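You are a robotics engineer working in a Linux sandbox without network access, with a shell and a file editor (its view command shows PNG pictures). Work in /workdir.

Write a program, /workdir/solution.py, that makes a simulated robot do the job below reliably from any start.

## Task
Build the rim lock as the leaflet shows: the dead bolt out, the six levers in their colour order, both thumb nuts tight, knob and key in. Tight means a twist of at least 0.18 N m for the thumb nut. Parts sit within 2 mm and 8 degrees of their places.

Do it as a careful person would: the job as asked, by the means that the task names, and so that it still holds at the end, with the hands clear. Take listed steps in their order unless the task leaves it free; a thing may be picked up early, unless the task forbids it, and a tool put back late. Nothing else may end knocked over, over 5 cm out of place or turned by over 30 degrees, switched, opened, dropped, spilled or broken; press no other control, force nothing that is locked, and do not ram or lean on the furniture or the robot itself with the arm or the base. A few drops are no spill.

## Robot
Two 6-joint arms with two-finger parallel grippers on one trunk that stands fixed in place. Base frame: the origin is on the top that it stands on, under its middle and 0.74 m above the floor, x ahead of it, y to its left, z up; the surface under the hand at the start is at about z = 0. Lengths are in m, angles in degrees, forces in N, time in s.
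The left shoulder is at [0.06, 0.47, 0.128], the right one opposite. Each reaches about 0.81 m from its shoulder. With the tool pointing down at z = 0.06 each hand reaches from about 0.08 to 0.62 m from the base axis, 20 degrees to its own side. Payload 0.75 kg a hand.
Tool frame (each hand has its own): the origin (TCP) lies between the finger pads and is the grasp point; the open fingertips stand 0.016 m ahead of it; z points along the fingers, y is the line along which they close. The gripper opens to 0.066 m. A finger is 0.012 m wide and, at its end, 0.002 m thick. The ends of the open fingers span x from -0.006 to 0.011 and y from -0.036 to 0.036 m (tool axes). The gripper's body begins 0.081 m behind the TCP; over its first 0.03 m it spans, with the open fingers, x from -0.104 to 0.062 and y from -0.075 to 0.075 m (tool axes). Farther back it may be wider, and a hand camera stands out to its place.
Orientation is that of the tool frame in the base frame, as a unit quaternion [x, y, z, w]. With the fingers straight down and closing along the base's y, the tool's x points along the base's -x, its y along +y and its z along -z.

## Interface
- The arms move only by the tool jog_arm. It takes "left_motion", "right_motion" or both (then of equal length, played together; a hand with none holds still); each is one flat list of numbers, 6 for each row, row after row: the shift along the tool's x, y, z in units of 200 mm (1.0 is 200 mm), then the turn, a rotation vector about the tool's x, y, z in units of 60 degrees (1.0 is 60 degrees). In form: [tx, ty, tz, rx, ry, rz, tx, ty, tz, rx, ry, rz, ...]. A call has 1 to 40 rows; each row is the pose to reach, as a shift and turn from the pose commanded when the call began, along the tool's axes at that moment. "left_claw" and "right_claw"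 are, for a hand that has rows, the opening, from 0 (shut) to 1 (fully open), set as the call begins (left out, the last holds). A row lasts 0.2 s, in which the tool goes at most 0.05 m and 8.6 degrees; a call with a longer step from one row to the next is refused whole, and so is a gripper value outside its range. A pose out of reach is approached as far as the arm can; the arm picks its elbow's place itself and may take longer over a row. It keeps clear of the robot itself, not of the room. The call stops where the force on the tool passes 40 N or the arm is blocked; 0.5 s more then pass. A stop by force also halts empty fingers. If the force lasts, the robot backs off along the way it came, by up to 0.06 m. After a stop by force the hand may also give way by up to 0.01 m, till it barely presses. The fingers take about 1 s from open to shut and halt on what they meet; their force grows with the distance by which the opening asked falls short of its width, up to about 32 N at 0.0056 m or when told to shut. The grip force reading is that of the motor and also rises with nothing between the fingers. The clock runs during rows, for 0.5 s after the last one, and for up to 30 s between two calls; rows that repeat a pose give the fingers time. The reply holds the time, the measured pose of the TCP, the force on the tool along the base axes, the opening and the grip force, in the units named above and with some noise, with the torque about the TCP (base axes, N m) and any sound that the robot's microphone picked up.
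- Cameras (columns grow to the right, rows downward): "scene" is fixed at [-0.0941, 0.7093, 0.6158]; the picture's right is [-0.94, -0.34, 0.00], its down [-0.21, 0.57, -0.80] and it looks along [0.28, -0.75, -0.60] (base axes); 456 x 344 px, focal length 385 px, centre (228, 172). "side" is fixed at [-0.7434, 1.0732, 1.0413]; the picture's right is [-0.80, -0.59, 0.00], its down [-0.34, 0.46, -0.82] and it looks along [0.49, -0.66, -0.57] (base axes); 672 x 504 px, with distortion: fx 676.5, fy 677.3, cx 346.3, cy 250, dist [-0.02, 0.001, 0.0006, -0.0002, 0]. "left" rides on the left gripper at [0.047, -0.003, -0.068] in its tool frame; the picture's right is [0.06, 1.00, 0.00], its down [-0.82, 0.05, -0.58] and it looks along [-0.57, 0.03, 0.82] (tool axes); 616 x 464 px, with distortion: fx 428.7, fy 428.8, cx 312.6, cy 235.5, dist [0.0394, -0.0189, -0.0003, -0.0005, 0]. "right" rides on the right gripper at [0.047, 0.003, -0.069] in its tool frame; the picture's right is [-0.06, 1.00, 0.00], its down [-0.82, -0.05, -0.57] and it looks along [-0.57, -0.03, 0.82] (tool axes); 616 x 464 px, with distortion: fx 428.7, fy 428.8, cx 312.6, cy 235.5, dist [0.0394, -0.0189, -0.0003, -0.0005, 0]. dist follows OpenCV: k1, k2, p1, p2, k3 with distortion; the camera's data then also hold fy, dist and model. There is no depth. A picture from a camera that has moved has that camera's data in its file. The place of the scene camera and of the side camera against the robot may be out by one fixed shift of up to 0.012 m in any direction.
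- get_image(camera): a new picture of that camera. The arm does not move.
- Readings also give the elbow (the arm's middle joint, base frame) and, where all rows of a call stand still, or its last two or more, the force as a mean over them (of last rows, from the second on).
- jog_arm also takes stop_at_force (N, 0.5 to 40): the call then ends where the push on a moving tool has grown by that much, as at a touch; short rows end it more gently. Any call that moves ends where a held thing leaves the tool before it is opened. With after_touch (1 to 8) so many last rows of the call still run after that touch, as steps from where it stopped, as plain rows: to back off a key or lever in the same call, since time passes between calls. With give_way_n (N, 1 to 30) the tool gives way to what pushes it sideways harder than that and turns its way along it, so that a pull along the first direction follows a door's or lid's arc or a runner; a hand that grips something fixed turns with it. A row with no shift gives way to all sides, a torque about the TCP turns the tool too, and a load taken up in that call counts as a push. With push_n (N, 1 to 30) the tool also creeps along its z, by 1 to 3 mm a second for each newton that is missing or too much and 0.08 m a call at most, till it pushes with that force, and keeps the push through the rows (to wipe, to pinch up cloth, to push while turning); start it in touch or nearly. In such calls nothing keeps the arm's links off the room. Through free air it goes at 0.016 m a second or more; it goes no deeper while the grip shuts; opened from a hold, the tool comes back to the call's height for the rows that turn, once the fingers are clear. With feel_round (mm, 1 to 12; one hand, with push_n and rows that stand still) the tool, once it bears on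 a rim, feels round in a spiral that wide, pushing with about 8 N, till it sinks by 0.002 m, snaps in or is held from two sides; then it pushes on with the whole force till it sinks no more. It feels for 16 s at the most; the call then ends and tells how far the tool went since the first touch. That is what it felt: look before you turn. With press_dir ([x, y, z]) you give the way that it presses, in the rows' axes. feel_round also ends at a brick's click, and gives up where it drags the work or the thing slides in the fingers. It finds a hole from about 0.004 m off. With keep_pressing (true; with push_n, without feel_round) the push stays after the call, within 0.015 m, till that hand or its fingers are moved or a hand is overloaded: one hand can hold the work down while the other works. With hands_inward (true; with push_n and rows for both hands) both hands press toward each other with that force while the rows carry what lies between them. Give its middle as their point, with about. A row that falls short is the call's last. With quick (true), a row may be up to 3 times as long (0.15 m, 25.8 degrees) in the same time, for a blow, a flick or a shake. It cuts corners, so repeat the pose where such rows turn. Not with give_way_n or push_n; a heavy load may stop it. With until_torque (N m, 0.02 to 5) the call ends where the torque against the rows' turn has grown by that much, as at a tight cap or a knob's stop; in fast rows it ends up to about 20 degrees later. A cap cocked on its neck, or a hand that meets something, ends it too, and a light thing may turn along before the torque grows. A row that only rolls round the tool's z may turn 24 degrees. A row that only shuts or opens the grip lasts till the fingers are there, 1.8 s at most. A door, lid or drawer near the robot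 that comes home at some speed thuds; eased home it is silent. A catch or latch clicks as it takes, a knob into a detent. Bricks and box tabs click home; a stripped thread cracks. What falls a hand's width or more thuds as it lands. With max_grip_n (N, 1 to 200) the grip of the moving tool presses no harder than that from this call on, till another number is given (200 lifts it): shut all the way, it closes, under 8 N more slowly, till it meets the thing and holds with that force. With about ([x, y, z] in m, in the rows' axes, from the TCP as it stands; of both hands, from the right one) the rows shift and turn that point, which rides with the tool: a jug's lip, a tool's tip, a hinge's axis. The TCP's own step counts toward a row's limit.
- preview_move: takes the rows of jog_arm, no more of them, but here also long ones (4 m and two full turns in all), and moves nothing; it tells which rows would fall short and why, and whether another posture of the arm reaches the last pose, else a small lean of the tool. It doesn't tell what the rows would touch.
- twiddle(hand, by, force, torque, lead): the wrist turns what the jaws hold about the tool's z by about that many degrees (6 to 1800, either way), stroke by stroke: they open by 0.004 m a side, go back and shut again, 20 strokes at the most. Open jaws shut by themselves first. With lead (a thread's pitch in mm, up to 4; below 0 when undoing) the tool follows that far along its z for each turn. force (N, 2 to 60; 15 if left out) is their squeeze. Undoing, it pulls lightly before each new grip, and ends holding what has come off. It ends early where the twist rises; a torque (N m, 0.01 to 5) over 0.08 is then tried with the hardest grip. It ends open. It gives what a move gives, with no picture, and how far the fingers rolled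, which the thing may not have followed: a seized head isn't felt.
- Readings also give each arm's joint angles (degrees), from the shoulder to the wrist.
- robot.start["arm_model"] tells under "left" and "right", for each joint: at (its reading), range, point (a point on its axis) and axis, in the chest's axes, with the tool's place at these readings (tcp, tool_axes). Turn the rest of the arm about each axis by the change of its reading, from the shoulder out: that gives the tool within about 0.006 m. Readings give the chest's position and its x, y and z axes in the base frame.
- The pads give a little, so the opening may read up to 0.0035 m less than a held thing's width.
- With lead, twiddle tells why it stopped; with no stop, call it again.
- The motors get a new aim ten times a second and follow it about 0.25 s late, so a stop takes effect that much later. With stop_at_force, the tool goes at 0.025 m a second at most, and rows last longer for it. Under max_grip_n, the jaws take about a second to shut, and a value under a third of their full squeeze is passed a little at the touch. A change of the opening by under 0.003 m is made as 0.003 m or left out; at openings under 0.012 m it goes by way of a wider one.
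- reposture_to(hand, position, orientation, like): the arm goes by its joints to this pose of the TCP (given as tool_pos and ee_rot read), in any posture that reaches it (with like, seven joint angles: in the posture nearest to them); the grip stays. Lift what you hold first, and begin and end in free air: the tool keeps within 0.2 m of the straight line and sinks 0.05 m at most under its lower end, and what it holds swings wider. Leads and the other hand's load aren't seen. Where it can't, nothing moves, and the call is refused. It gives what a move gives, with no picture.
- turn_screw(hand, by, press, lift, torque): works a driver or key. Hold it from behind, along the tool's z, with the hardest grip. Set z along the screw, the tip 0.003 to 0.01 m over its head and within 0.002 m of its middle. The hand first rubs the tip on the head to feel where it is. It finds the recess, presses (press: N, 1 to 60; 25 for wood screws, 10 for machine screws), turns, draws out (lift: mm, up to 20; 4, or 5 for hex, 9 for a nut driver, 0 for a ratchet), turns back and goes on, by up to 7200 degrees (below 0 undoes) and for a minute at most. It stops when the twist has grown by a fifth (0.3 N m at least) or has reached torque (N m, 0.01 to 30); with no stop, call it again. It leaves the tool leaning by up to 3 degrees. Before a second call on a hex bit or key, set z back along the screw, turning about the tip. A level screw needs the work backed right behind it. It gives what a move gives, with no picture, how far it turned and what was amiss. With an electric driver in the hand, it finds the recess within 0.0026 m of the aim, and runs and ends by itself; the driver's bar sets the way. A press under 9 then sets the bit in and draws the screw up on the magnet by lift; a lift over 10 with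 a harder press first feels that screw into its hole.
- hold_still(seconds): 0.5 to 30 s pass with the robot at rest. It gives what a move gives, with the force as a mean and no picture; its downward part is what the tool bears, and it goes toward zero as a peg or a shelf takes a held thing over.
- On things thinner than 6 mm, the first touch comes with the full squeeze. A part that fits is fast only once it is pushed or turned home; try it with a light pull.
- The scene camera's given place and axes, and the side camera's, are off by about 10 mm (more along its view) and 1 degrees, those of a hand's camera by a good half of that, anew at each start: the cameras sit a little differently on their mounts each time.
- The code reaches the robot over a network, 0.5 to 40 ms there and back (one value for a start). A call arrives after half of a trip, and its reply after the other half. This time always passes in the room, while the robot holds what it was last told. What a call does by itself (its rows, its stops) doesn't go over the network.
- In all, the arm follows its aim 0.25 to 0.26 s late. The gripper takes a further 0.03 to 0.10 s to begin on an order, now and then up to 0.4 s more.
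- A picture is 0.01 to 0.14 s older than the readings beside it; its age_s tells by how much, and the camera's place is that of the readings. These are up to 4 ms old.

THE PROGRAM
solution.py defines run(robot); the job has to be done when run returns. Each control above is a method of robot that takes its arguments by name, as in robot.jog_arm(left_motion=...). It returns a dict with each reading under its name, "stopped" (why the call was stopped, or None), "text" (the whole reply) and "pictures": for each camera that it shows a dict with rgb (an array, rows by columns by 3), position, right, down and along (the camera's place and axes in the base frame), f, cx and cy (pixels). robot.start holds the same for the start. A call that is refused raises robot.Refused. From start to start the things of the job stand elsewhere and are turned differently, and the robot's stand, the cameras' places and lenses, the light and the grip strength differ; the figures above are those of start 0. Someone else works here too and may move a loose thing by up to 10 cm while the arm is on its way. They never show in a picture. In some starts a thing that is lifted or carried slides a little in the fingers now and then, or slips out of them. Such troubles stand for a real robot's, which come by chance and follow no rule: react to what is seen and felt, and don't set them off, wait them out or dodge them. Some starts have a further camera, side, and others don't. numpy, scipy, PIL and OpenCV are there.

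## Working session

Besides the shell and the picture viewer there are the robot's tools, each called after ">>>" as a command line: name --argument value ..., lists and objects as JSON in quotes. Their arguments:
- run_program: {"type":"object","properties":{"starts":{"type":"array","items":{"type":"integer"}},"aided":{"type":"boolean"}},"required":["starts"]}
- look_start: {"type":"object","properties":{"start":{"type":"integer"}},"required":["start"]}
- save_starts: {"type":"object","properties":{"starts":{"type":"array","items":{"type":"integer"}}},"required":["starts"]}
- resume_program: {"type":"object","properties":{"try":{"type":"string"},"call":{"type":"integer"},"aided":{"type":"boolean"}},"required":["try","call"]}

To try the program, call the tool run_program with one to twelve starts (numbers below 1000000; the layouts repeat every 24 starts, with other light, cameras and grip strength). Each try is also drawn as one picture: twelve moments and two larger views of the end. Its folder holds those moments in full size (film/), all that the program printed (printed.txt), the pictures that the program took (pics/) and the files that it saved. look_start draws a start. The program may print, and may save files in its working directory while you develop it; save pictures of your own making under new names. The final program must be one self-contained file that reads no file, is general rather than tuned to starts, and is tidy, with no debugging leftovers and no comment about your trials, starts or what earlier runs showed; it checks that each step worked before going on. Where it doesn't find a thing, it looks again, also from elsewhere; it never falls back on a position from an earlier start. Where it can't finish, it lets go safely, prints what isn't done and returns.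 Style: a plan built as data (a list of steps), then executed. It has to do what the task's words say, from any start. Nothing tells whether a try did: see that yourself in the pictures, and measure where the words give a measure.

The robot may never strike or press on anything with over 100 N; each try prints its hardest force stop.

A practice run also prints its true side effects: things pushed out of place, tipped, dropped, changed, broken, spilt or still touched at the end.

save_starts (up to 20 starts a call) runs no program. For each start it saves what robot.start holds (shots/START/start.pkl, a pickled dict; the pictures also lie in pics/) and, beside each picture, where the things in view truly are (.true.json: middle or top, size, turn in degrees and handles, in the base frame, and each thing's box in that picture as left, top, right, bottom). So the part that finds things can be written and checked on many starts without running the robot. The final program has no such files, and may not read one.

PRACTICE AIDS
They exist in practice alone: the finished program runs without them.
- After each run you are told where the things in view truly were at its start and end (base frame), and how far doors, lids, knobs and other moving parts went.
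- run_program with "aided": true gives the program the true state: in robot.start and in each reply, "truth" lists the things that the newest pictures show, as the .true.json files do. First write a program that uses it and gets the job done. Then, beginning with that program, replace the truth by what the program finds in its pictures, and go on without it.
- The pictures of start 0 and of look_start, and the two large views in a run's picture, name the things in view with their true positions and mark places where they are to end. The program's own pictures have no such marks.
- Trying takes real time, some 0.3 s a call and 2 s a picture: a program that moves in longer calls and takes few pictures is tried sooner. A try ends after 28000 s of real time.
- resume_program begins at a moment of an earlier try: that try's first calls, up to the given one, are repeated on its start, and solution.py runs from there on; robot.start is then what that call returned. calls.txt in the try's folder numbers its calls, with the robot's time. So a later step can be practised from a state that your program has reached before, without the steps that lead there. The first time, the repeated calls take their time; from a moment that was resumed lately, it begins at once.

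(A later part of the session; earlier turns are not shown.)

```bash
cd /workdir && cat src/80_fitter.py src/85_builder.py
```

```text
# ---------------------------------------------------------------- handling parts

ARM_DOUBT = spread(0.8, 0.8, 0.8, 0.25, 0.25, 0.25)  # of a calibrated camera's place
CASE_PLAY = spread(0.8, 0.8, 0, 0, 0, 0.4)
PADS = at(PAD_MIDDLE, 0, FINGER_TIP - 3)
SLIDES = spread(1, 0.3, 0.8, 1, 3, 1), spread(4, 0.5, 4, 4, 14, 4)  # of a part between the pads: usual, and after a slip


def note(*words):
    pass


class Handler:
    """Takes parts up and puts them down, looking before and after."""

    def __init__(self, rig, bench):
        self.rig, self.bench, self.snagged = rig, bench, False

    def in_sight(self, view, *without):
        """What may hide a thing in this view, the part in the hand included."""
        arm, blockers = view.arm, view.blockers(self.rig.standing(*without))
        if arm.held and arm.held not in without:
            blockers.append((arm.held.shape, inv(arm.camera) @ arm.in_hand, 1.5))
        return blockers

    def landmark(self):
        """What shows of the case, with its cover once that is on, and the things that this stands for."""
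        case, cover = self.bench.case, self.bench.named("cover")[0]
        if cover.seat is not None:
            return Shape().add(case.shape).add(cover.shape), (case, cover)
        return case.shape, (case,)

    def set_by_case(self, view):
        """Sets the hand's place right by the case in a view; what is off in the level is partly put down to the case."""
        arm, case, (shape, things) = view.arm, self.bench.case, self.landmark()
        place, _, fit = view.observe(shape, case.place, ARM_DOUBT + CASE_PLAY, self.in_sight(view, *things))
        note("case", fit.score, fit.count, to_step(inv(case.place) @ place))
        if fit.score < 0.3 or fit.count < 40:
            return False
        seen = to_step(inv(case.place) @ inv(view.fix) @ place)
        shift = level(case.place @ from_step(seen * (0.6, 0.6, 0, 0, 0, 0.5)) @ inv(case.place), 0)
        for thing in self.bench.lock():
            thing.place = shift @ thing.place
        arm.fix = view.fix = case.place @ inv(place) @ view.fix
        return True

    def look_at_part(self, view, part, doubt):
        """Refines the place of a part that lies somewhere; tells whether it showed there."""
        place, cov, fit = view.observe(part.shape, part.place, part.cov + doubt, self.in_sight(view, part))
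        note(part.name, fit.score, fit.count, to_step(inv(part.place) @ place))
        if fit.score > part.kind.plain:
            part.place, part.cov = place, cov
        return fit.score > part.kind.plain

    def look_in_hand(self, view):
        """Finds how the part sits between the fingers."""
        arm, part = view.arm, view.arm.held
        axes, blockers = carry(inv(arm.in_hand) @ PADS), view.blockers([])
        usual, slipped = (view.observe(part.shape, arm.hand @ arm.in_hand, part.cov + axes @ slide @ axes.T, blockers)
                          for slide in SLIDES)
        best = slipped if slipped[2].score > usual[2].score + 0.06 else usual
        if best[2].score < part.kind.plain + 0.1:
            for angle, depth in itertools.product((-40, -20, 0, 20, 40), (0, 5)):
                guess = arm.hand @ PADS @ at(0, 0, depth) @ ry(angle) @ inv(PADS) @ arm.in_hand
                other = view.observe(part.shape, guess, part.cov + axes @ SLIDES[1] @ axes.T, blockers)
                best = other if other[2].score > best[2].score + 0.1 else best
        if part.kind.blind:
            doubt = best[1] + spread(.3, .3, .3, .5, .5, 6)
            best = max((view.observe(part.shape, best[0] @ spin, doubt, blockers) for spin in (np.eye(4), *part.kind.blind)),
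                       key=lambda option: option[2].score)
        place, cov, fit = best
        note("in hand", usual[2].score, slipped[2].score, fit.score, fit.count, to_step(inv(PADS) @ inv(arm.hand) @ place @ inv(arm.in_hand) @ PADS))
        if fit.score > 0.7 * part.kind.plain:
            arm.in_hand, part.cov = inv(arm.hand) @ place, cov

    def check_hold(self, arm):
        if arm.lost_hold:
            raise Snag(f"the {arm.held.name} slipped")

    def grasp(self, part, move):
        """Looks at a part from just above it and shuts the fingers on it."""
        arm, grip, short = move.arm, move.grip, move.take.short
        turned = inv(part.place) @ move.take.place
        arm.take_aim()
        self.rig.travel(arm, move.take.place @ grip.place @ at(0, 0, -HOVER), move.take.opening)
        if not self.look_at_part(self.rig.picture(arm), part, ARM_DOUBT):
            raise Snag(f"the {part.name} is not where it was")
        tips = at(PAD_MIDDLE, 0, FINGER_TIP)
        goal = raised(part.place, short) @ turned @ grip.place @ tips
        arm.glide(goal @ at(0, 0, -14) @ inv(tips))
        arm.settle(goal @ at(0, 0, -14), tips, (2, 1.3, 4, 2, 2, 2), goes=3)
        arm.glide(goal @ at(0, 0, -2.5) @ inv(tips))
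        if short:
            # a thin part is taken with the fingertips resting on what it lies on
            arm.settle(raised(goal, 1), tips, (1.3, 1.3, 1.5, 1.5, 2, 1.5), goes=4)
            for _ in range(2):
                arm.nudge(raised(goal, -short - 0.5), tips, (1, 1, 1, 1.5, 2, 1.5), free=False)
        else:
            arm.settle(goal, tips, (1.3, 1.5, 0.7, 1.5, 2, 1.5))
        note("before grip", arm.miss(goal, tips), short, arm.force)
        if np.linalg.norm(arm.miss(goal, tips)[:3]) > 4:
            raise Snag(f"the fingers did not get to the {part.name}")
        arm.work_fingers(0, relax=not short)
        note("after grip", arm.miss(goal, tips), arm.width)
        if not -4.5 < arm.width - grip.width < 2 or arm.width < 1.5:
            raise Snag(f"the fingers did not close on the {part.name} as they should")
        arm.held, arm.in_hand, arm.hold_width = part, inv(arm.hand) @ part.place @ turned, arm.width
        off = (inv(grip.place) @ inv(arm.in_hand))[1, 3]
        arm.in_hand, part.cov, part.grip = at(0, off, 0) @ arm.in_hand, spread(.3, .3, .3, .5, .5, .5), grip
        arm.doubt_sag(0.2)

    def take(self, part, move):
        self.grasp(part, move)
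        move.arm.glide(raised(move.arm.hand, 30), pace=0.2)
        self.check_hold(move.arm)

    def lower(self, arm, goal, tip, start, end, play, enough):
        """Feels a frame on the hand down onto a goal, from one height to another; tells whether it got near enough."""
        height, stalls = -arm.miss(goal, tip)[2], 0
        while height > end + (enough if stalls else 0.7) and stalls < 5:
            stride = 3.0 if height > start - 4 or stalls else 6.0
            arm.nudge(raised(goal, max(end - 0.5 - stalls, height - stride)), tip, (*play[:2], 0.5, 1, 1, play[2]), free=False)
            if stalls > 1:
                arm.stir(tip, (0.2 + 0.6 * stalls) * np.array([1, 1, play[2]]))
            self.check_hold(arm)
            last, height = height, -arm.miss(goal, tip)[2]
            note("  lower", stalls, arm.miss(goal, tip), arm.force)
            stalls = 0 if last - height > 1 else stalls + 1
        return height < end + enough

    def let_go(self, arm, opening, place):
        arm.work_fingers(opening)
        arm.held.place, arm.held = place, None
        arm.doubt_sag(0.2)

    def back_off(self, arm):
        arm.glide(arm.hand @ at(0, 0, -HOVER - 5))

    def held_grip(self, arm):
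        return Grip(inv(arm.in_hand), round(arm.hold_width + 1), topple=arm.held.grip.topple)

    def set_down(self, arm):
        """Puts the part in the hand on a free spot of the table, as upright as it can."""
        part = arm.held
        self.look_in_hand(self.rig.picture(arm))
        planner, grip = Planner(self.rig, self.bench, part), self.held_grip(arm)
        leave = planner.leave(arm, grip, planner.resting_places(grip), 7)
        if leave is None:
            raise Lost(f"there is no place to put the {part.name} down")
        note("set down", to_step(leave.place), lean(leave.place), leave.short, 180 - lean(leave.place @ grip.place))
        self.rig.travel(arm, raised(leave.place, 20) @ grip.place)
        self.check_hold(arm)
        goal = at(*leave.place[:3, 3])
        tip = arm.in_hand @ inv(leave.place) @ goal
        arm.glide(raised(goal, leave.short + 6) @ inv(tip))
        self.lower(arm, goal, tip, 6, leave.short - 1.5, (3, 3, 5), 4)
        self.let_go(arm, leave.opening + 4, leave.place)
        self.back_off(arm)

    def recover(self, arm):
        """Gets a hand clear after a snag, with nothing in it."""
        arm.take_aim()
        if arm.held and arm.lost_hold:
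            part, place = arm.held, arm.hand @ arm.in_hand
            point = apply(place, part.kind.middle)
            floor = CASE_STOREYS[1] if covers(self.bench.case, point) else self.bench.support(point)
            part.place, arm.held = raised(place, min(0, floor + 6 - point[2])), None
        if not arm.held and arm.width > 1 and arm.gripping:
            arm.work_fingers(arm.width + 7)
        if arm.hand[2, 3] < 100:
            arm.glide(raised(arm.hand, 35))
        if arm.held:
            self.set_down(arm)


# ---------------------------------------------------------------- building the lock

THREAD_START = 5.0  # how high a nut stands when it meets the thread
RUNNING_TWIST, TIGHT_TWIST = 0.15, 0.30  # N m beyond the wrist's friction
GUIDED_TO = 4.0  # the height down to which a part keeps to the one that it passes through


class Builder(Handler):
    """Carries out the steps of the plan."""

    def base(self, step):
        return self.bench.case if step.on == "case" else self.bench.named(step.on)[0]

    def seats(self, step, part):
        return [(0, self.base(step).place @ step.seat @ twin) for twin in part.kind.twins]

    def fetch(self, step, part):
        """Takes a part with a grip that can also fit it; if there is no good one, first puts it down better."""
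        for go in range(5):
            if go:
                self.bench.find(part)
            planner, grips = Planner(self.rig, self.bench, part), part.kind.grips
            move = planner.plan(list(filter(step.allows, grips)), lambda grip: self.seats(step, part), step.drop)
            note("move", move and (move.arm.side, round(move.cost, 1), move.take.opening, move.take.short, move.leave.opening, move.leave.short, round(180 - lean(move.take.place @ move.grip.place)), round(180 - lean(move.leave.place @ move.grip.place))))
            aside = None if move and move.cost < 12 + 8 * go else planner.plan(grips, planner.resting_places, 5)
            note("aside", aside and (aside.arm.side, round(aside.cost, 1), aside.take.opening, aside.take.short, aside.leave.opening, aside.leave.short, round(180 - lean(aside.take.place @ aside.grip.place)), round(180 - lean(aside.leave.place @ aside.grip.place))))
            if move and not (aside and aside.cost < move.cost):
                self.take(part, move)
                return move.arm
            if not aside:
                break
            self.take(part, aside)
            self.set_down(aside.arm)
        raise Snag(f"there is no way to take the {part.name}")

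    def plan_leave(self, step, arm):
        """How the part, as it sits in the hand, can be left on its seat; else it is put down to be taken anew."""
        part, grip = arm.held, self.held_grip(arm)
        leave = Planner(self.rig, self.bench, part).leave(arm, grip, self.seats(step, part), step.drop + min(step.drop, 2.5))
        if leave is None or not step.allows(grip, 5):
            self.set_down(arm)
            raise Snag(f"the {part.name} sat badly in the fingers")
        return leave

    def peek(self, arm):
        """Looks at the case past a part that hides it, from a little aside."""
        home, (shape, things), room = arm.hand, self.landmark(), self.rig.room(arm)
        blockers, options = [(arm.held.shape, inv(arm.camera) @ arm.in_hand, 1.5)], []
        view = self.rig.picture(arm)
        for spin in spins(45):
            hand = at(*apply(spin, (30, 0, 12))) @ home
            if posture_cost(arm, hand) is not None and room.gap(hand_bulk(round(arm.width)), hand) > 8:
                place = inv(hand @ arm.camera) @ self.bench.case.place
                options.append((len(view.visible(shape, place, blockers + view.blockers([]))[0]), hand))
        if options:
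            arm.glide(max(options, key=lambda option: option[0])[1])
            self.set_by_case(self.rig.picture(arm))
            arm.glide(home)

    def insert(self, step, arm):
        """Brings the part in the hand down onto its seat; returns how to leave it there."""
        base, case = self.base(step), self.bench.case
        guide = self.bench.named(step.through)[0] if step.through else base
        leave = self.plan_leave(step, arm)
        self.rig.travel(arm, raised(leave.place, step.entry + 10) @ inv(arm.in_hand))
        for _ in range(6):
            self.check_hold(arm)
            view = self.rig.picture(arm)
            self.look_in_hand(view)
            if not self.set_by_case(view):
                self.peek(arm)
            elif guide is not case:
                self.look_at_part(view, guide, spread(.5, .4, .05, .05, .05, .4))
            leave = self.plan_leave(step, arm)
            over = raised(leave.place, step.entry + 10) @ inv(arm.in_hand)
            if np.linalg.norm(to_step(inv(arm.hand) @ over)[3:]) > 5:
                self.rig.travel(arm, over)
                continue
            goal = at(*apply(base.place @ step.seat, step.lead)) @ rz(heading(case.place))
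            tip, end = arm.in_hand @ inv(leave.place) @ goal, THREAD_START if step.screwed else leave.short
            stages = [(goal, end, step.enough)]
            if step.through:
                stages.insert(0, (level(guide.place @ inv(case.place @ guide.seat) @ goal, goal[2, 3]), GUIDED_TO, 1.2))
            arm.settle(raised(stages[0][0], step.entry + 3.5), tip, (0.9, 0.9, 2, 2, 2, 1.5 * step.play[2]), goes=5)
            note("over", arm.miss(goal, tip), leave.short, leave.opening)
            if all(self.lower(arm, aim, tip, step.entry, height, step.play, enough) for aim, height, enough in stages):
                if step.slides:
                    arm.settle(raised(goal, end + 0.5), tip, (0.5, 1, 2, 3, 3, 3), goes=3, free=False)
                    note("slid", arm.miss(goal, tip))
                return leave
            arm.glide(raised(goal, step.entry + 10) @ inv(tip))
        self.set_down(arm)
        raise Snag(f"the {step.name} does not go in")

    def grip_nut(self, arm, nut):
        """Turns the open hand back, centres its axis on the nut and shuts it; returns how far it may turn."""
        room, load = self.rig.room(arm, nut), hand_bulk(round(arm.width))
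        angles = [a for a in range(-165, 166, 15) if room.gap(load, arm.fix @ arm.chain(np.r_[arm.q[:5], a])[-1]) < 1]
        first = max([a + 15 for a in angles if a < arm.q[5]], default=-165)
        last = min([a - 15 for a in angles if a > arm.q[5]], default=165)
        arm.roll(first, 23)
        if not self.look_at_part(self.rig.picture(arm), nut, spread(.5, .5, .5, .1, .1, .1)):
            raise Snag("the nut does not show between the fingers")
        axis = inv(from_step(arm.offsets[9:])) @ at(0, 0, FINGER_TIP)
        goal = pose(rz(heading(arm.hand)) @ rx(180), apply(nut.place, (0, 0, 4.5)))
        arm.settle(goal, axis, (1.1, 1.1, 1.3, 2, 2, 20), goes=4)
        note("centred", arm.miss(goal, axis), to_step(inv(self.bench.case.place) @ nut.place)[:3])
        arm.work_fingers(0)
        if arm.width < 22:
            raise Snag("the fingers did not close on the nut")
        return last

    def screw(self, arm, nut):
        """Runs a nut down its stud in strokes of the wrist and tightens it; the fingers end open."""
        arm.roll(min(arm.aim[5] + 90, 165), 12)
        friction, opening = [], 34
        self.let_go(arm, opening, arm.hand @ arm.in_hand)
        nut.cov = spread(.5, .5, .5, .5, .5, .5)
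        for stroke in range(14):
            last = self.grip_nut(arm, nut)
            arm.roll(arm.aim[5] + 3, 1.5)
            friction.append(arm.twist)
            free = arm.roll(last, 14 if stroke < 4 else 7, until_torque=RUNNING_TWIST)
            note("stroke", stroke, free, friction[-1], arm.twist, arm.width, arm.q[5], arm.force)
            if not free and self.tighten(arm, last, min(np.median(friction), 0.12)):
                arm.work_fingers(opening)
                return
            arm.work_fingers(opening)
            nut.place = raised(nut.place, -0.7)
        raise Snag("the nut does not come tight")

    def tighten(self, arm, last, friction):
        """Turns on a little at a time until the wrist bears the twist that is wanted; tells whether it does."""
        for _ in range(40):
            if arm.aim[5] > last + 5 or arm.width < 22:
                break
            arm.roll(arm.aim[5] + (1.0 if arm.twist - friction > 0.08 else 3.0), 3.1)
            note("  tighten", arm.q[5], arm.aim[5] - arm.q[5], arm.twist, arm.width)
            if arm.twist - friction > TIGHT_TWIST:
                return True
        return False

    def off_seat(self, part, seat):
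        """The step from a seat in the case's axes to the part's place, about the part's middle."""
        middle = at(*part.kind.middle)
        return to_step(inv(self.bench.case.place @ seat @ middle) @ part.place @ middle)

    def see_seat(self, part, seat, view):
        """How far a view shows the part off a seat; None if it does not show there."""
        self.set_by_case(view)
        part.place, part.cov = self.bench.case.place @ seat, spread(1.2, 1, 0.7, 2, 2, 2)
        if not self.look_at_part(view, part, 0) or self.bench.likeness([view], part.kind, part.place) < 0.25:
            return None
        miss, middle = self.off_seat(part, seat), at(*part.kind.middle)
        note("seated", miss, self.bench.likeness([view], part.kind, part.place))
        turned = rz(miss[5] * (len(part.kind.twins) == 1))
        part.place = self.bench.case.place @ seat @ middle @ at(*miss[:2], 0) @ turned @ inv(middle)
        return miss

    def look_at_seat(self, part, seat, earlier=()):
        point = apply(self.bench.case.place @ seat, part.kind.patch).mean(axis=0)
        return self.rig.look(point, 140 + part.kind.size / 2, unlike=earlier)

    def seated(self, step, part, views=()):
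        """Whether the part is on its seat, by the views given or by one more; if so, it belongs to the lock from now on."""
        seat, views = self.base(step).seat @ step.seat, list(views)
        for k in range(len(views) + 1):
            view = views[k] if k < len(views) else self.look_at_seat(part, seat, views)
            miss = view and self.see_seat(part, seat, view)
            if miss is not None and np.all(-step.shortfall < miss) and np.all(miss < SEAT_LIMITS):
                part.seat = seat
                return True
        return False

    def on_thread(self, step, nut):
        miss = self.off_seat(nut, step.seat)
        return np.linalg.norm(miss[:2]) < 3 and miss[2] < THREAD_START + 2.5 and lean(nut.place) < 12

    def fit(self, step):
        """Takes a part, brings it to its seat and checks that it sits there."""
        part = min((part for part in self.bench.named(step.name) if part.seat is None), key=lambda part: part.place is None)
        if not part.sure:
            last, seat = part.place, self.base(step).seat @ step.seat
            near = last is not None and np.linalg.norm(self.off_seat(part, seat)[:2]) < 6
            if near and not step.screwed and self.seated(step, part):
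                return
            part.place = last
            self.bench.find(part)
        part.sure = False
        if step.screwed and self.on_thread(step, part):
            part.place = level(part.place, part.place[2, 3])
            move = Planner(self.rig, self.bench, part).plan(list(filter(step.allows, part.kind.grips)),
                                                            lambda grip: self.seats(step, part), 0)
            if move is None:
                raise Lost("the nut on its stud is out of reach")
            arm = move.arm
            self.grasp(part, move)
        else:
            arm = self.fetch(step, part)
            leave = self.insert(step, arm)
        if step.screwed:
            self.screw(arm, part)
        else:
            self.let_go(arm, leave.opening, leave.place)
        self.back_off(arm)
        if not self.seated(step, part, [self.rig.picture(arm)]):
            raise Snag(f"the {part.name} does not sit right")

    def push_out(self, step):
        """Where a bolt has come to lie too far in, the shut fingertips push it out by a face of its head."""
        part, views, tips = self.bench.named(step.name)[0], [], at(PAD_MIDDLE, 0, FINGER_TIP)
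        for _ in range(6):
            views += filter(None, [self.look_at_seat(part, part.seat, views[-1:])])
            miss = self.see_seat(part, part.seat, views[-1]) if views else None
            if miss is None:
                continue
            if miss[0] > -1:
                return
            start = at(step.face - 7, 0, 12)
            options = [(posture_cost(arm, part.place @ start @ spin @ DOWN @ inv(tips)), arm, start @ spin @ DOWN)
                       for arm in self.rig.arms for spin in (rz(90), rz(-90))]
            _, arm, start = min((option for option in options if option[0] is not None), key=lambda option: option[0])
            arm.take_aim()
            self.rig.travel(arm, raised(part.place @ start @ inv(tips), 25), 0)
            arm.work_fingers(0)
            self.set_by_case(self.rig.picture(arm))
            arm.settle(raised(part.place @ start, 14), tips, (1.5, 1, 3, 2, 2, 2), goes=3)
            arm.glide(part.place @ start @ inv(tips))
            arm.settle(part.place @ start, tips, (1.5, 1.5, 1, 2, 2, 2), goes=3)
            touch = part.shape.gap(hand_bulk(0), start @ inv(tips))
            goal = part.place @ at(touch - miss[0], 0, 0) @ start
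            for _ in range(5):
                left = (inv(part.place) @ (goal - arm.hand @ tips)[:, 3])[0]
                note("push", left, arm.miss(goal, tips), arm.force)
                if left < 0.3:
                    break
                arm.nudge(goal, tips, (1.5, 0.4, 1, 2, 2, 2), free=False)
            arm.glide(raised(part.place @ start @ inv(tips), 30))
        raise Lost(f"the {part.name} does not come out far enough")

    def carry_out(self, step):
        for _ in range(8):
            try:
                for arm in self.rig.arms if self.snagged else ():
                    self.recover(arm)
                self.snagged = False
                return step.action(self, step)
            except Snag as snag:
                print(f"{step.name}: {snag}")
                note("SNAG", snag)
                self.snagged = True
        raise Lost(f"the {step.name} could not be fitted")

    def withdraw(self):
        """Leaves both hands empty and clear of the work, as far as they can be."""
        for arm, _ in itertools.product(self.rig.arms, range(2)):
            try:
                if self.snagged:
                    self.recover(arm)
                self.rig.park(arm)
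            except (Snag, Lost) as trouble:
                print(f"The {arm.side} hand could not withdraw: {trouble}")
                self.snagged = True
```

```bash
cd /workdir && cat src/90_plan.py src/95_run.py dev/x_run.py dev/rec.py dev/sm.py; cat src/50_arm.py
```

```text
# ---------------------------------------------------------------- the plan

SEAT_LIMITS = np.array([1.7, 1.7, 2, 4.5, 4.5, 6])


class FitStep:
    """A part goes down onto its seat, which is given in the axes of the thing that it sits on.

    entry: its height when it first meets something; lead: the point of it that is aimed; play: its room in x, y and heading;
    drop: how far it may fall into place; enough: how near it must get; through: a part that it passes through;
    slides: nothing holds it along x; pushed: a later step pushes it out along x; pitches: those of the grips that will do.
    """
    action = staticmethod(Builder.fit)

    def __init__(self, name, on, seat, entry, lead=(0, 0, 0), play=(0.5, 0.5, 1.5), drop=3, enough=2.5, through=None,
                 slides=False, pushed=False, pitches=(-90, 90), screwed=False):
        self.name, self.on, self.seat, self.entry, self.lead, self.play = name, on, seat, entry, lead, play
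        self.drop, self.enough, self.through, self.slides = drop, enough, through, slides
        self.pitches, self.screwed = pitches, screwed
        self.shortfall = SEAT_LIMITS + (3 * pushed, 0, 0, 0, 0, 0)

    def allows(self, grip, slack=1):
        return self.pitches[0] - slack < grip.pitch < self.pitches[1] + slack and grip.place[2, 2] < -0.5


class PushStep:
    """A bolt is pushed out to its seat, if need be, by the face at this x of its own."""
    action = staticmethod(Builder.push_out)

    def __init__(self, name, face):
        self.name, self.face = name, face


LEVER_ORDER = "red", "white", "blue", "black", "green", "purple"
BOLT_OUT, LATCH_OUT = PushStep("dead bolt", 22.3), PushStep("latch", 9.1)
PLAN = [
    FitStep("dead bolt", "case", at(15.87, -6, FLOOR), 22.45, lead=(44, 0, 0), play=(0.6, 0.4, 0.7), slides=True, pushed=True),
    BOLT_OUT,
    *[FitStep(colour + " lever", "dead bolt", at(STUMP - 47.9, 0, 3 + 2.5 * k), 19.45 - 2.5 * k, lead=(47.9, 0, 0),
              play=(0.4, 0.8, 0.8)) for k, colour in enumerate(LEVER_ORDER)],
    FitStep("key bush", "case", at(*KEY_PIN, FLOOR), 18.4, play=(0.5, 0.5, 5), drop=9),
    FitStep("packing washer", "case", at(*PIVOT, FLOOR + 18), 4.5, play=(0.8, 0.8, 5)),
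    FitStep("latch", "case", at(30.4, 28, FLOOR), 22.45, lead=(30, 0, 0), play=(0.6, 0.4, 0.7), drop=10, slides=True, pushed=True),
    LATCH_OUT,
    FitStep("latch spring", "case", at(-31.3, 28, -10.4), 5.7, play=(0.6, 0.5, 2), slides=True),
    FitStep("follower", "case", at(*FOLLOWER_HOLE, FLOOR), 16.8, play=(0.4, 0.4, 2), drop=0, enough=1.6, through="latch"),
    LATCH_OUT,
    BOLT_OUT,
    FitStep("cover", "case", at(0, 0, 0), 12, lead=(0, -33, 0), play=(0.5, 0.5, 0.4)),
    *[FitStep("thumb nut", "case", at(*stud, COVER_THICKNESS), 9.5, play=(0.5, 0.5, 5), enough=1.8, pitches=(0, 0), screwed=True)
      for stud in STUDS],
    FitStep("key", "cover", at(*KEY_PIN, -14), 16.5, play=(0.4, 0.4, 1)),
    FitStep("knob", "follower", at(0, 0, 3.2), 34.3, play=(0.4, 0.4, 3), pitches=(20, 60)),
]
PART_NAMES = [step.name for step in PLAN if isinstance(step, FitStep)]




def run(robot):
    rig = Rig(robot)
    bench = Bench(rig, PART_NAMES)
    builder, left = Builder(rig, bench), list(PLAN)
    try:
        bench.survey()
        while left:
            builder.carry_out(left[0])
            left.pop(0)
        print("The lock is built.")
    except (Snag, Lost) as trouble:
        print(f"Stopped: {trouble}. Not done: {', '.join(step.name for step in left)}.")
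        builder.snagged = True
    builder.withdraw()
import os,traceback
TN={'latch':'latch bolt'};SKIP=();CALLS=[0];PLAIN=set();TEXTS=open("texts.txt","w",buffering=1)
class Counted:
    def __init__(s,r): s._r=r;s.start=r.start;s.Refused=r.Refused;s.last=r.start
    def __getattr__(s,n):
        f=getattr(s._r,n)
        def g(**k):
            CALLS[0]+=1;r=f(**k);s.last=r
            t=' | '.join(l for l in r.get('text','').split('\n') if l.strip() and not l.startswith(('left_','right_','chest','time_s','left joints allow','right joints allow')))
            TEXTS.write(f'{CALLS[0]} {n} {r.get("text")}\n')
            if n!='get_image' and (t not in PLAIN or r.get('stopped')): log('   call',CALLS[0],n,r.get('stopped'),t[:400]);PLAIN.add(t)
            return r
        return g
def note(*w): log(f'[{CALLS[0]} p{len(SHOTS)-1}]',*[round(float(x),2) if isinstance(x,(float,np.floating)) else x for x in w])
def state(rig,bench):
    idx={t:i for i,t in enumerate(rig.things)}
    return dict(calls=CALLS[0],cruise=rig.cruise,things=[(t.place,getattr(t,'cov',None),getattr(t,'sure',None),t.seat) for t in rig.things],
      arms=[{k:(idx.get(v) if k=='held' else v.copy() if isinstance(v,np.ndarray) else v) for k,v in a.__dict__.items() if k!='rig'} for a in rig.arms],
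      grey=[bench.grey.get(a) for a in rig.arms],sightings=[(rig.arms.index(a),q,idx[t],h,i) for a,q,t,h,i in bench.sightings])
def restore(rig,bench,S):
    bench.case.shape=case_shape();CALLS[0]=S['calls'];rig.cruise=S['cruise']
    for t,(p,c,home,f) in zip(rig.things,S['things']):
        t.place=p
        if home is not None: t.cov,t.sure=c,home
        if isinstance(f,np.ndarray): t.seat=f
        elif f: t.seat=inv(S['things'][1][0])@p
    for h,b in zip(bench.holders,bench.boards): h.place=b.place
    for a,d,g in zip(rig.arms,S['arms'],S['grey']):
        a.__dict__.update(d);a.held=None if d['held'] is None else rig.things[d['held']];bench.grey[a]=g
    bench.sightings=[(rig.arms[a],q,rig.things[t],h,i) for a,q,t,h,i in S['sightings']]
def _picture(self,arm):
    r=self.robot.get_image(camera=arm.side);shot=r['pictures'][arm.side];v=View(shot,arm);v.number=len(SHOTS)
    SHOTS.append(dict(shot,rgb=None,side=arm.side,q=arm.q.copy(),width=arm.width,truth=r.get('truth'),Y=arm.camera,cam=v.camera,call=CALLS[0],held=arm.held and (arm.held.name,arm.in_hand),places=[(t.name,t.place) for t in self.things]))
    return v
Rig.picture=_picture
def run(robot):
    robot=Counted(robot);rig=Rig(robot);bench=Bench(rig,PART_NAMES);b=Builder(rig,bench);first=0
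    try:
        if RESUME:
            first=RESUME[1];restore(rig,bench,pickle.load(open(f'/workdir/runs/{RESUME[0]}/state{first}.pkl','rb')))
        else:
            bench.survey()
            for t in rig.things[1:]: log(t.name,None if t.place is None else to_step(t.place))
        for k,step in list(enumerate(PLAN))[first:LAST]:
            if k in SKIP: continue
            pickle.dump(state(rig,bench),open(f'state{k}.pkl','wb'))
            log(f'==== step {k} {step.name} call {CALLS[0]} cpu {time.process_time():.0f} real {time.time()-T0:.0f}')
            b.carry_out(step)
            for t in robot.last.get('truth') or []:
                if TN.get(step.name,step.name.replace(' lever','-marked lever')) in t['name']: log('  truth',t['name'],t['centre'],t['yaw'],t['tilt'])
        k=min(LAST,len(PLAN));pickle.dump(state(rig,bench),open(f'state{k}.pkl','wb'));log('==== step',k,'call',CALLS[0])
    except Exception:
        log(traceback.format_exc());b.snagged=True
    finally:
        dump(rig);b.withdraw();log('cpu',time.process_time(),'real',time.time()-T0)
# ---- dev recorder
import pickle,time
LOGF=open('log.txt','w',buffering=1)
np.set_printoptions(precision=2,suppress=True,linewidth=220)
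def log(*a): print(*a,file=LOGF)
SHOTS=[];T0=time.time()
def _picture(self,arm):
    r=self.robot.get_image(camera=arm.side);shot=r['pictures'][arm.side];v=View(shot,arm);v.number=len(SHOTS)
    SHOTS.append(dict(shot,side=arm.side,q=arm.q.copy(),width=arm.width,truth=r.get('truth'),other=self.other(arm).q.copy(),Y=arm.camera,fix=arm.fix,offsets=arm.offsets.copy()))
    return v
Rig.picture=_picture
def dump(rig,**more):
    pickle.dump(dict(pics=SHOTS,arms={a.side:dict(offsets=a.offsets,camera=a.camera,camera_cov=a.camera_cov) for a in rig.arms},**more),open('pics.pkl','wb'))
# sm.py RUN [start...] : one line per step
import sys,glob,re
for d in sorted(glob.glob(f'/workdir/runs/{sys.argv[1]}_start*'),key=lambda d:int(d.split('start')[-1])):
    if len(sys.argv)>2 and d.split('start')[-1] not in sys.argv[2:]: continue
    try: L=open(d+'/log.txt').read()
    except OSError: print(d,'no log');continue
    parts=L.split('==== step ');out=[]
    for p in parts[1:]:
        h=p.split('\n')[0].split();k=h[0]
        if h[1]=='call': out.append('END');continue
        goes=p.count('] over ');st=len(re.findall(r'lower [234]',p));asd=p.count('] aside');sn=re.findall(r'SNAG (.*)',p)
        out.append(k+(f'g{goes}' if goes!=1 else '')+(f's{st}' if st else '')+(f'a{asd}' if asd else '')+''.join(f'<{re.sub("the |[a-z]+ lever ","",x)[:44]}>' for x in sn))
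    tb=L[L.find('Traceback'):].strip().split('\n') if 'Traceback' in L else []
    print(d.split('/')[-1],' '.join(out),'|',(tb[-2][:150] if len(tb)>1 else ''),re.sub(r'\.\d+','',L.strip().split('\n')[-1])[:80])
# ---------------------------------------------------------------- arms

class Snag(Exception):
    """Something went wrong that another go may mend."""


class Lost(Exception):
    """Something went wrong that no further go will mend."""


FULL_OPENING = 66.0
JOINT_SCATTER = 0.15  # of the place where a joint comes to rest
STICKY = np.array([1, 1, 1, 0, 0, 1], bool)  # joints whose friction holds them while others move
JOINT_SETS = [np.flatnonzero((a, b, c, 1, 1, d)) for a, b, c, d in itertools.product((0, 1), repeat=4)]


class Arm:
    """Drives one arm in a closed loop on its readings.  Its poses are true ones, as far as they are calibrated."""

    def __init__(self, rig, side):
        self.rig, self.side = rig, side
        self.offsets = np.zeros(15)  # shift of the shoulder, zeros of the joints, step from the tool to the hand
        self.fix = np.eye(4)  # what the last picture adds to that
        # A joint stands while its aim leads it by less than a dead band: the band's middle and half width.
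        self.band = np.array([(0, 0.27), (-1.0, 0.72), (-0.45, 0.42), (0, 0.1), (0, 0.15), (0, 0.4)])
        self.band_cov = np.array([spread(*s) for s in ((.1, .1), (.5, .2), (.3, .12), (.05, .03), (.1, .05), (.1, .1))])
        self.q = self.aim = self.width = self.force = self.twist = None
        self.camera = self.camera_cov = None  # the camera in the hand, as its pictures of the fingers have it
        self.held = self.in_hand = self.hold_width = None
        self.gripping = False
        self.caution = 3

    def read(self, reply):
        q = np.array(reply[self.side + "_joint angles"])[[0, 1, 3, 4, 5, 6]] * JOINT_SIGN[self.side]
        tool = pose(Rotation.from_quat(reply[self.side + "_ee_rot"]).as_matrix(),
                    np.array(reply[self.side + "_tool_pos"]) * 1000)
        frames, weights = links(self.side, q), np.repeat([1 / 0.1, 1 / 0.06], 3)
        rates = joint_rates(frames, frames[-1]) * weights[:, None]
        miss = to_step(inv(frames[-1]) @ tool) * weights
        self.q = q + np.linalg.solve(rates.T @ rates + np.eye(6) / 0.03 ** 2, rates.T @ miss)
        self.width = reply[self.side + "_grip_width"] * 1000
        self.force = np.array(reply[self.side + "_contact_force"])
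        self.twist = -tool[:3, 2] @ reply[self.side + "_wrist_torque"]

    def chain(self, q):
        """The true frames of the links and of the hand, for a reading."""
        frames = [at(*self.offsets[:3]) @ f for f in links(self.side, q + self.offsets[3:9])]
        return frames[:6] + [frames[6] @ from_step(self.offsets[9:])]

    @property
    def hand(self):
        return self.fix @ self.chain(self.q)[-1]

    @property
    def lost_hold(self):
        return self.width < self.hold_width - min(3, self.hold_width / 2)

    def joints_for(self, hand):
        tool = at(*-self.offsets[:3]) @ inv(self.fix) @ hand @ inv(from_step(self.offsets[9:]))
        q = joint_angles(self.side, tool)
        return None if q is None else q - self.offsets[3:9]

    def room_at(self, q):
        """Roughly how many degrees or millimetres a posture is from the limits of the joints and of the robot's body."""
        return -np.inf if q is None else min(joint_room(q), base_room(self.side, q) - self.caution)

    def take_aim(self):
        """Makes the robot's own aim a known one, with the arm staying where it is."""
        for _ in range(2):
            self.aim = self.q + self.band[:, 0]
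            tool = tool_pose(self.side, self.aim)
            if not self.rig.call("reposture_to", hand=self.side, position=(tool[:3, 3] / 1000).tolist(),
                                 orientation=Rotation.from_matrix(tool[:3, :3]).as_quat().tolist())["stopped"]:
                break
        self.doubt_sag(0.15)

    def play(self, aims, opening=None, **options):
        """Sends aims for the joints, one row each."""
        back = inv(tool_pose(self.side, self.aim))
        rows = [to_step(back @ tool_pose(self.side, aim)) / np.repeat([200, 60], 3) for aim in aims]
        options[self.side + "_motion"] = np.ravel(rows).tolist()
        if opening is not None:
            options[self.side + "_claw"] = float(np.clip(opening / FULL_OPENING, 0, 1))
            self.gripping = opening == 0
        reply = self.rig.call("jog_arm", **options)
        self.aim = aims[-1]
        if reply["stopped"]:
            self.take_aim()
            if "until_torque" in options and "torque" in reply["stopped"]:
                return False
            raise Snag("the arm was stopped: " + str(reply["stopped"]))
        if "out of reach" in reply["text"]:
            self.caution += 6 * ("body" in reply["text"])
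            self.take_aim()
            raise Snag("the arm could not follow its way")
        return True

    def roll(self, angle, stride, **options):
        """Turns the last joint to an angle in rows of a given stride; tells whether no torque ended that."""
        aims = np.linspace(self.aim, np.r_[self.aim[:5], angle], int(abs(angle - self.aim[5]) / stride) + 2)[1:]
        aims = np.vstack([aims, aims[-1:]])
        return all(self.play(aims[k:k + 40], **options) for k in range(0, len(aims), 40))

    def check_arrival(self):
        if np.abs(self.aim - self.band[:, 0] - self.q).max() > 4:
            self.take_aim()
            raise Snag("the arm fell short of its aim")

    def doubt_sag(self, amount):
        self.band_cov[:, 0, 0] += (amount * np.array([0.3, 1, 0.7, 0.2, 0.5, 0.2])) ** 2

    def ways(self, change):
        return np.where(STICKY, np.sign(change), np.clip(change / 0.5, -1, 1))

    def aim_for(self, q, change):
        return q + self.band[:, 0] + self.ways(change) * self.band[:, 1]

    def learn_band(self, change, moved):
        """Takes in how far the aim leads each joint that went freely, or that should have gone and did not."""
        self.doubt_sag(0.03 + 0.01 * np.abs(moved[1:3]).sum())
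        for j, way in enumerate(self.ways(change)):
            h = np.array([1, way])
            surprise = self.aim[j] - self.q[j] - h @ self.band[j]
            if not STICKY[j] or moved[j] * way > 0.08 or surprise * way > 0:
                gain = self.band_cov[j] @ h / (h @ self.band_cov[j] @ h + JOINT_SCATTER ** 2)
                self.band[j] += gain * np.clip(surprise, -0.8, 0.8)
                self.band_cov[j] -= np.outer(gain, h @ self.band_cov[j])

    def follow(self, path, pace=1.0, free=True, taut=False, **options):
        """Moves through joint postures; if taut, the joints first take up their slack, so that they start together."""
        aims, before, last = [self.aim], self.q, self.q
        for q in path:
            change = np.where(np.abs(q - last) > 0.05, q - last, 0)
            if taut and q is path[0]:
                aims.append(self.aim_for(last, change))
            begin, end, last = aims[-1], self.aim_for(q, change), q
            coarse = [tool_pose(self.side, a) for a in np.linspace(begin, end, 7)]
            steps = np.array([to_step(inv(a) @ b) for a, b in zip(coarse, coarse[1:])])
            rows = 6 * np.linalg.norm(steps.reshape(-1, 2, 3), axis=2).max(axis=0) / (45, 8) / pace
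            aims += list(np.linspace(begin, end, int(np.ceil(rows.max() + 1e-6)) + 1)[1:])
        if len(aims) == 2 and np.abs(aims[1] - aims[0]).max() < 0.4:
            # the motors ignore so small a change, so slacken the shoulder's aim on the way
            aims.insert(1, aims[1] + [0, -0.4 if change[1] >= 0 else 0.4, 0, 0, 0, 0])
        aims += [aims[-1]] * (1 if len(aims) < 5 else 2)
        for k in range(1, len(aims), 20):
            self.play(aims[k:k + 20], **options)
        if free:
            self.learn_band(change, self.q - before)

    def glide(self, goal, pace=0.25, **options):
        """Moves the hand along a straight line."""
        path = [self.joints_for(hand) for hand in line(self.hand, goal)]
        if min(map(joint_room, path)) < 0:
            raise Snag("a straight move leads out of reach")
        self.follow(path, pace, taut=True, **options)

    def work_fingers(self, opening, relax=True):
        """Opens or shuts the fingers; if relaxed first, no joint is then on the point of moving."""
        rest = self.q + self.band[:, 0] if relax else self.aim
        self.play([rest] * 3)
        self.play([rest] * 5, opening)

    def stir(self, tip, reach):
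        """Wriggles a frame on the hand with the wrist, by up to reach in x, y and heading, while the arm bears on."""
        frames = self.chain(self.q)
        rates = joint_rates(frames, frames[-1] @ tip)[[0, 1, 5], 3:]
        turns = np.linspace(0, 1, 17)[1:]
        moves = np.sin(np.pi * turns) ** 0.7 * np.array([np.cos(17 * turns), np.sin(17 * turns), np.sin(11 * turns)])
        wrist = np.linalg.lstsq(rates, moves * np.array(reach)[:, None], rcond=0.02)[0].T
        self.play([self.aim + np.r_[0, 0, 0, offset] for offset in wrist] + [self.aim])

    def miss(self, goal, tip):
        """The step that is left for a frame on the hand, in the goal's axes."""
        return -to_step(inv(goal) @ self.hand @ tip)

    def posture_near(self, goal, tip, allowed):
        """A posture that takes a frame on the hand to a goal close by, with few joints: each adds its scatter."""
        frames = self.chain(self.q)
        rates = joint_rates(frames, frames[-1] @ tip) / np.array(allowed)[:, None]
        miss, options = self.miss(goal, tip) / allowed, []
        for chosen in JOINT_SETS:
            a, q = rates[:, chosen], self.q.copy()
            step = np.linalg.solve(a.T @ a + 0.05 * np.eye(len(chosen)), a.T @ miss)
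            q[chosen] += step
            options.append((np.sum((a @ step - miss) ** 2) + np.sum((a * JOINT_SCATTER) ** 2), q))
        return min(options, key=lambda option: option[0])[1]

    def nudge(self, goal, tip, allowed, **options):
        self.follow([self.posture_near(goal, tip, allowed)], pace=0.15, **options)

    def settle(self, goal, tip, allowed, goes=8, **options):
        """Nudges until the frame on the hand is as near the goal as allowed; tells whether it is."""
        for _ in range(goes):
            if np.all(np.abs(self.miss(goal, tip)) <= allowed):
                return True
            self.nudge(goal, tip, allowed, **options)
        return bool(np.all(np.abs(self.miss(goal, tip)) <= allowed))
```

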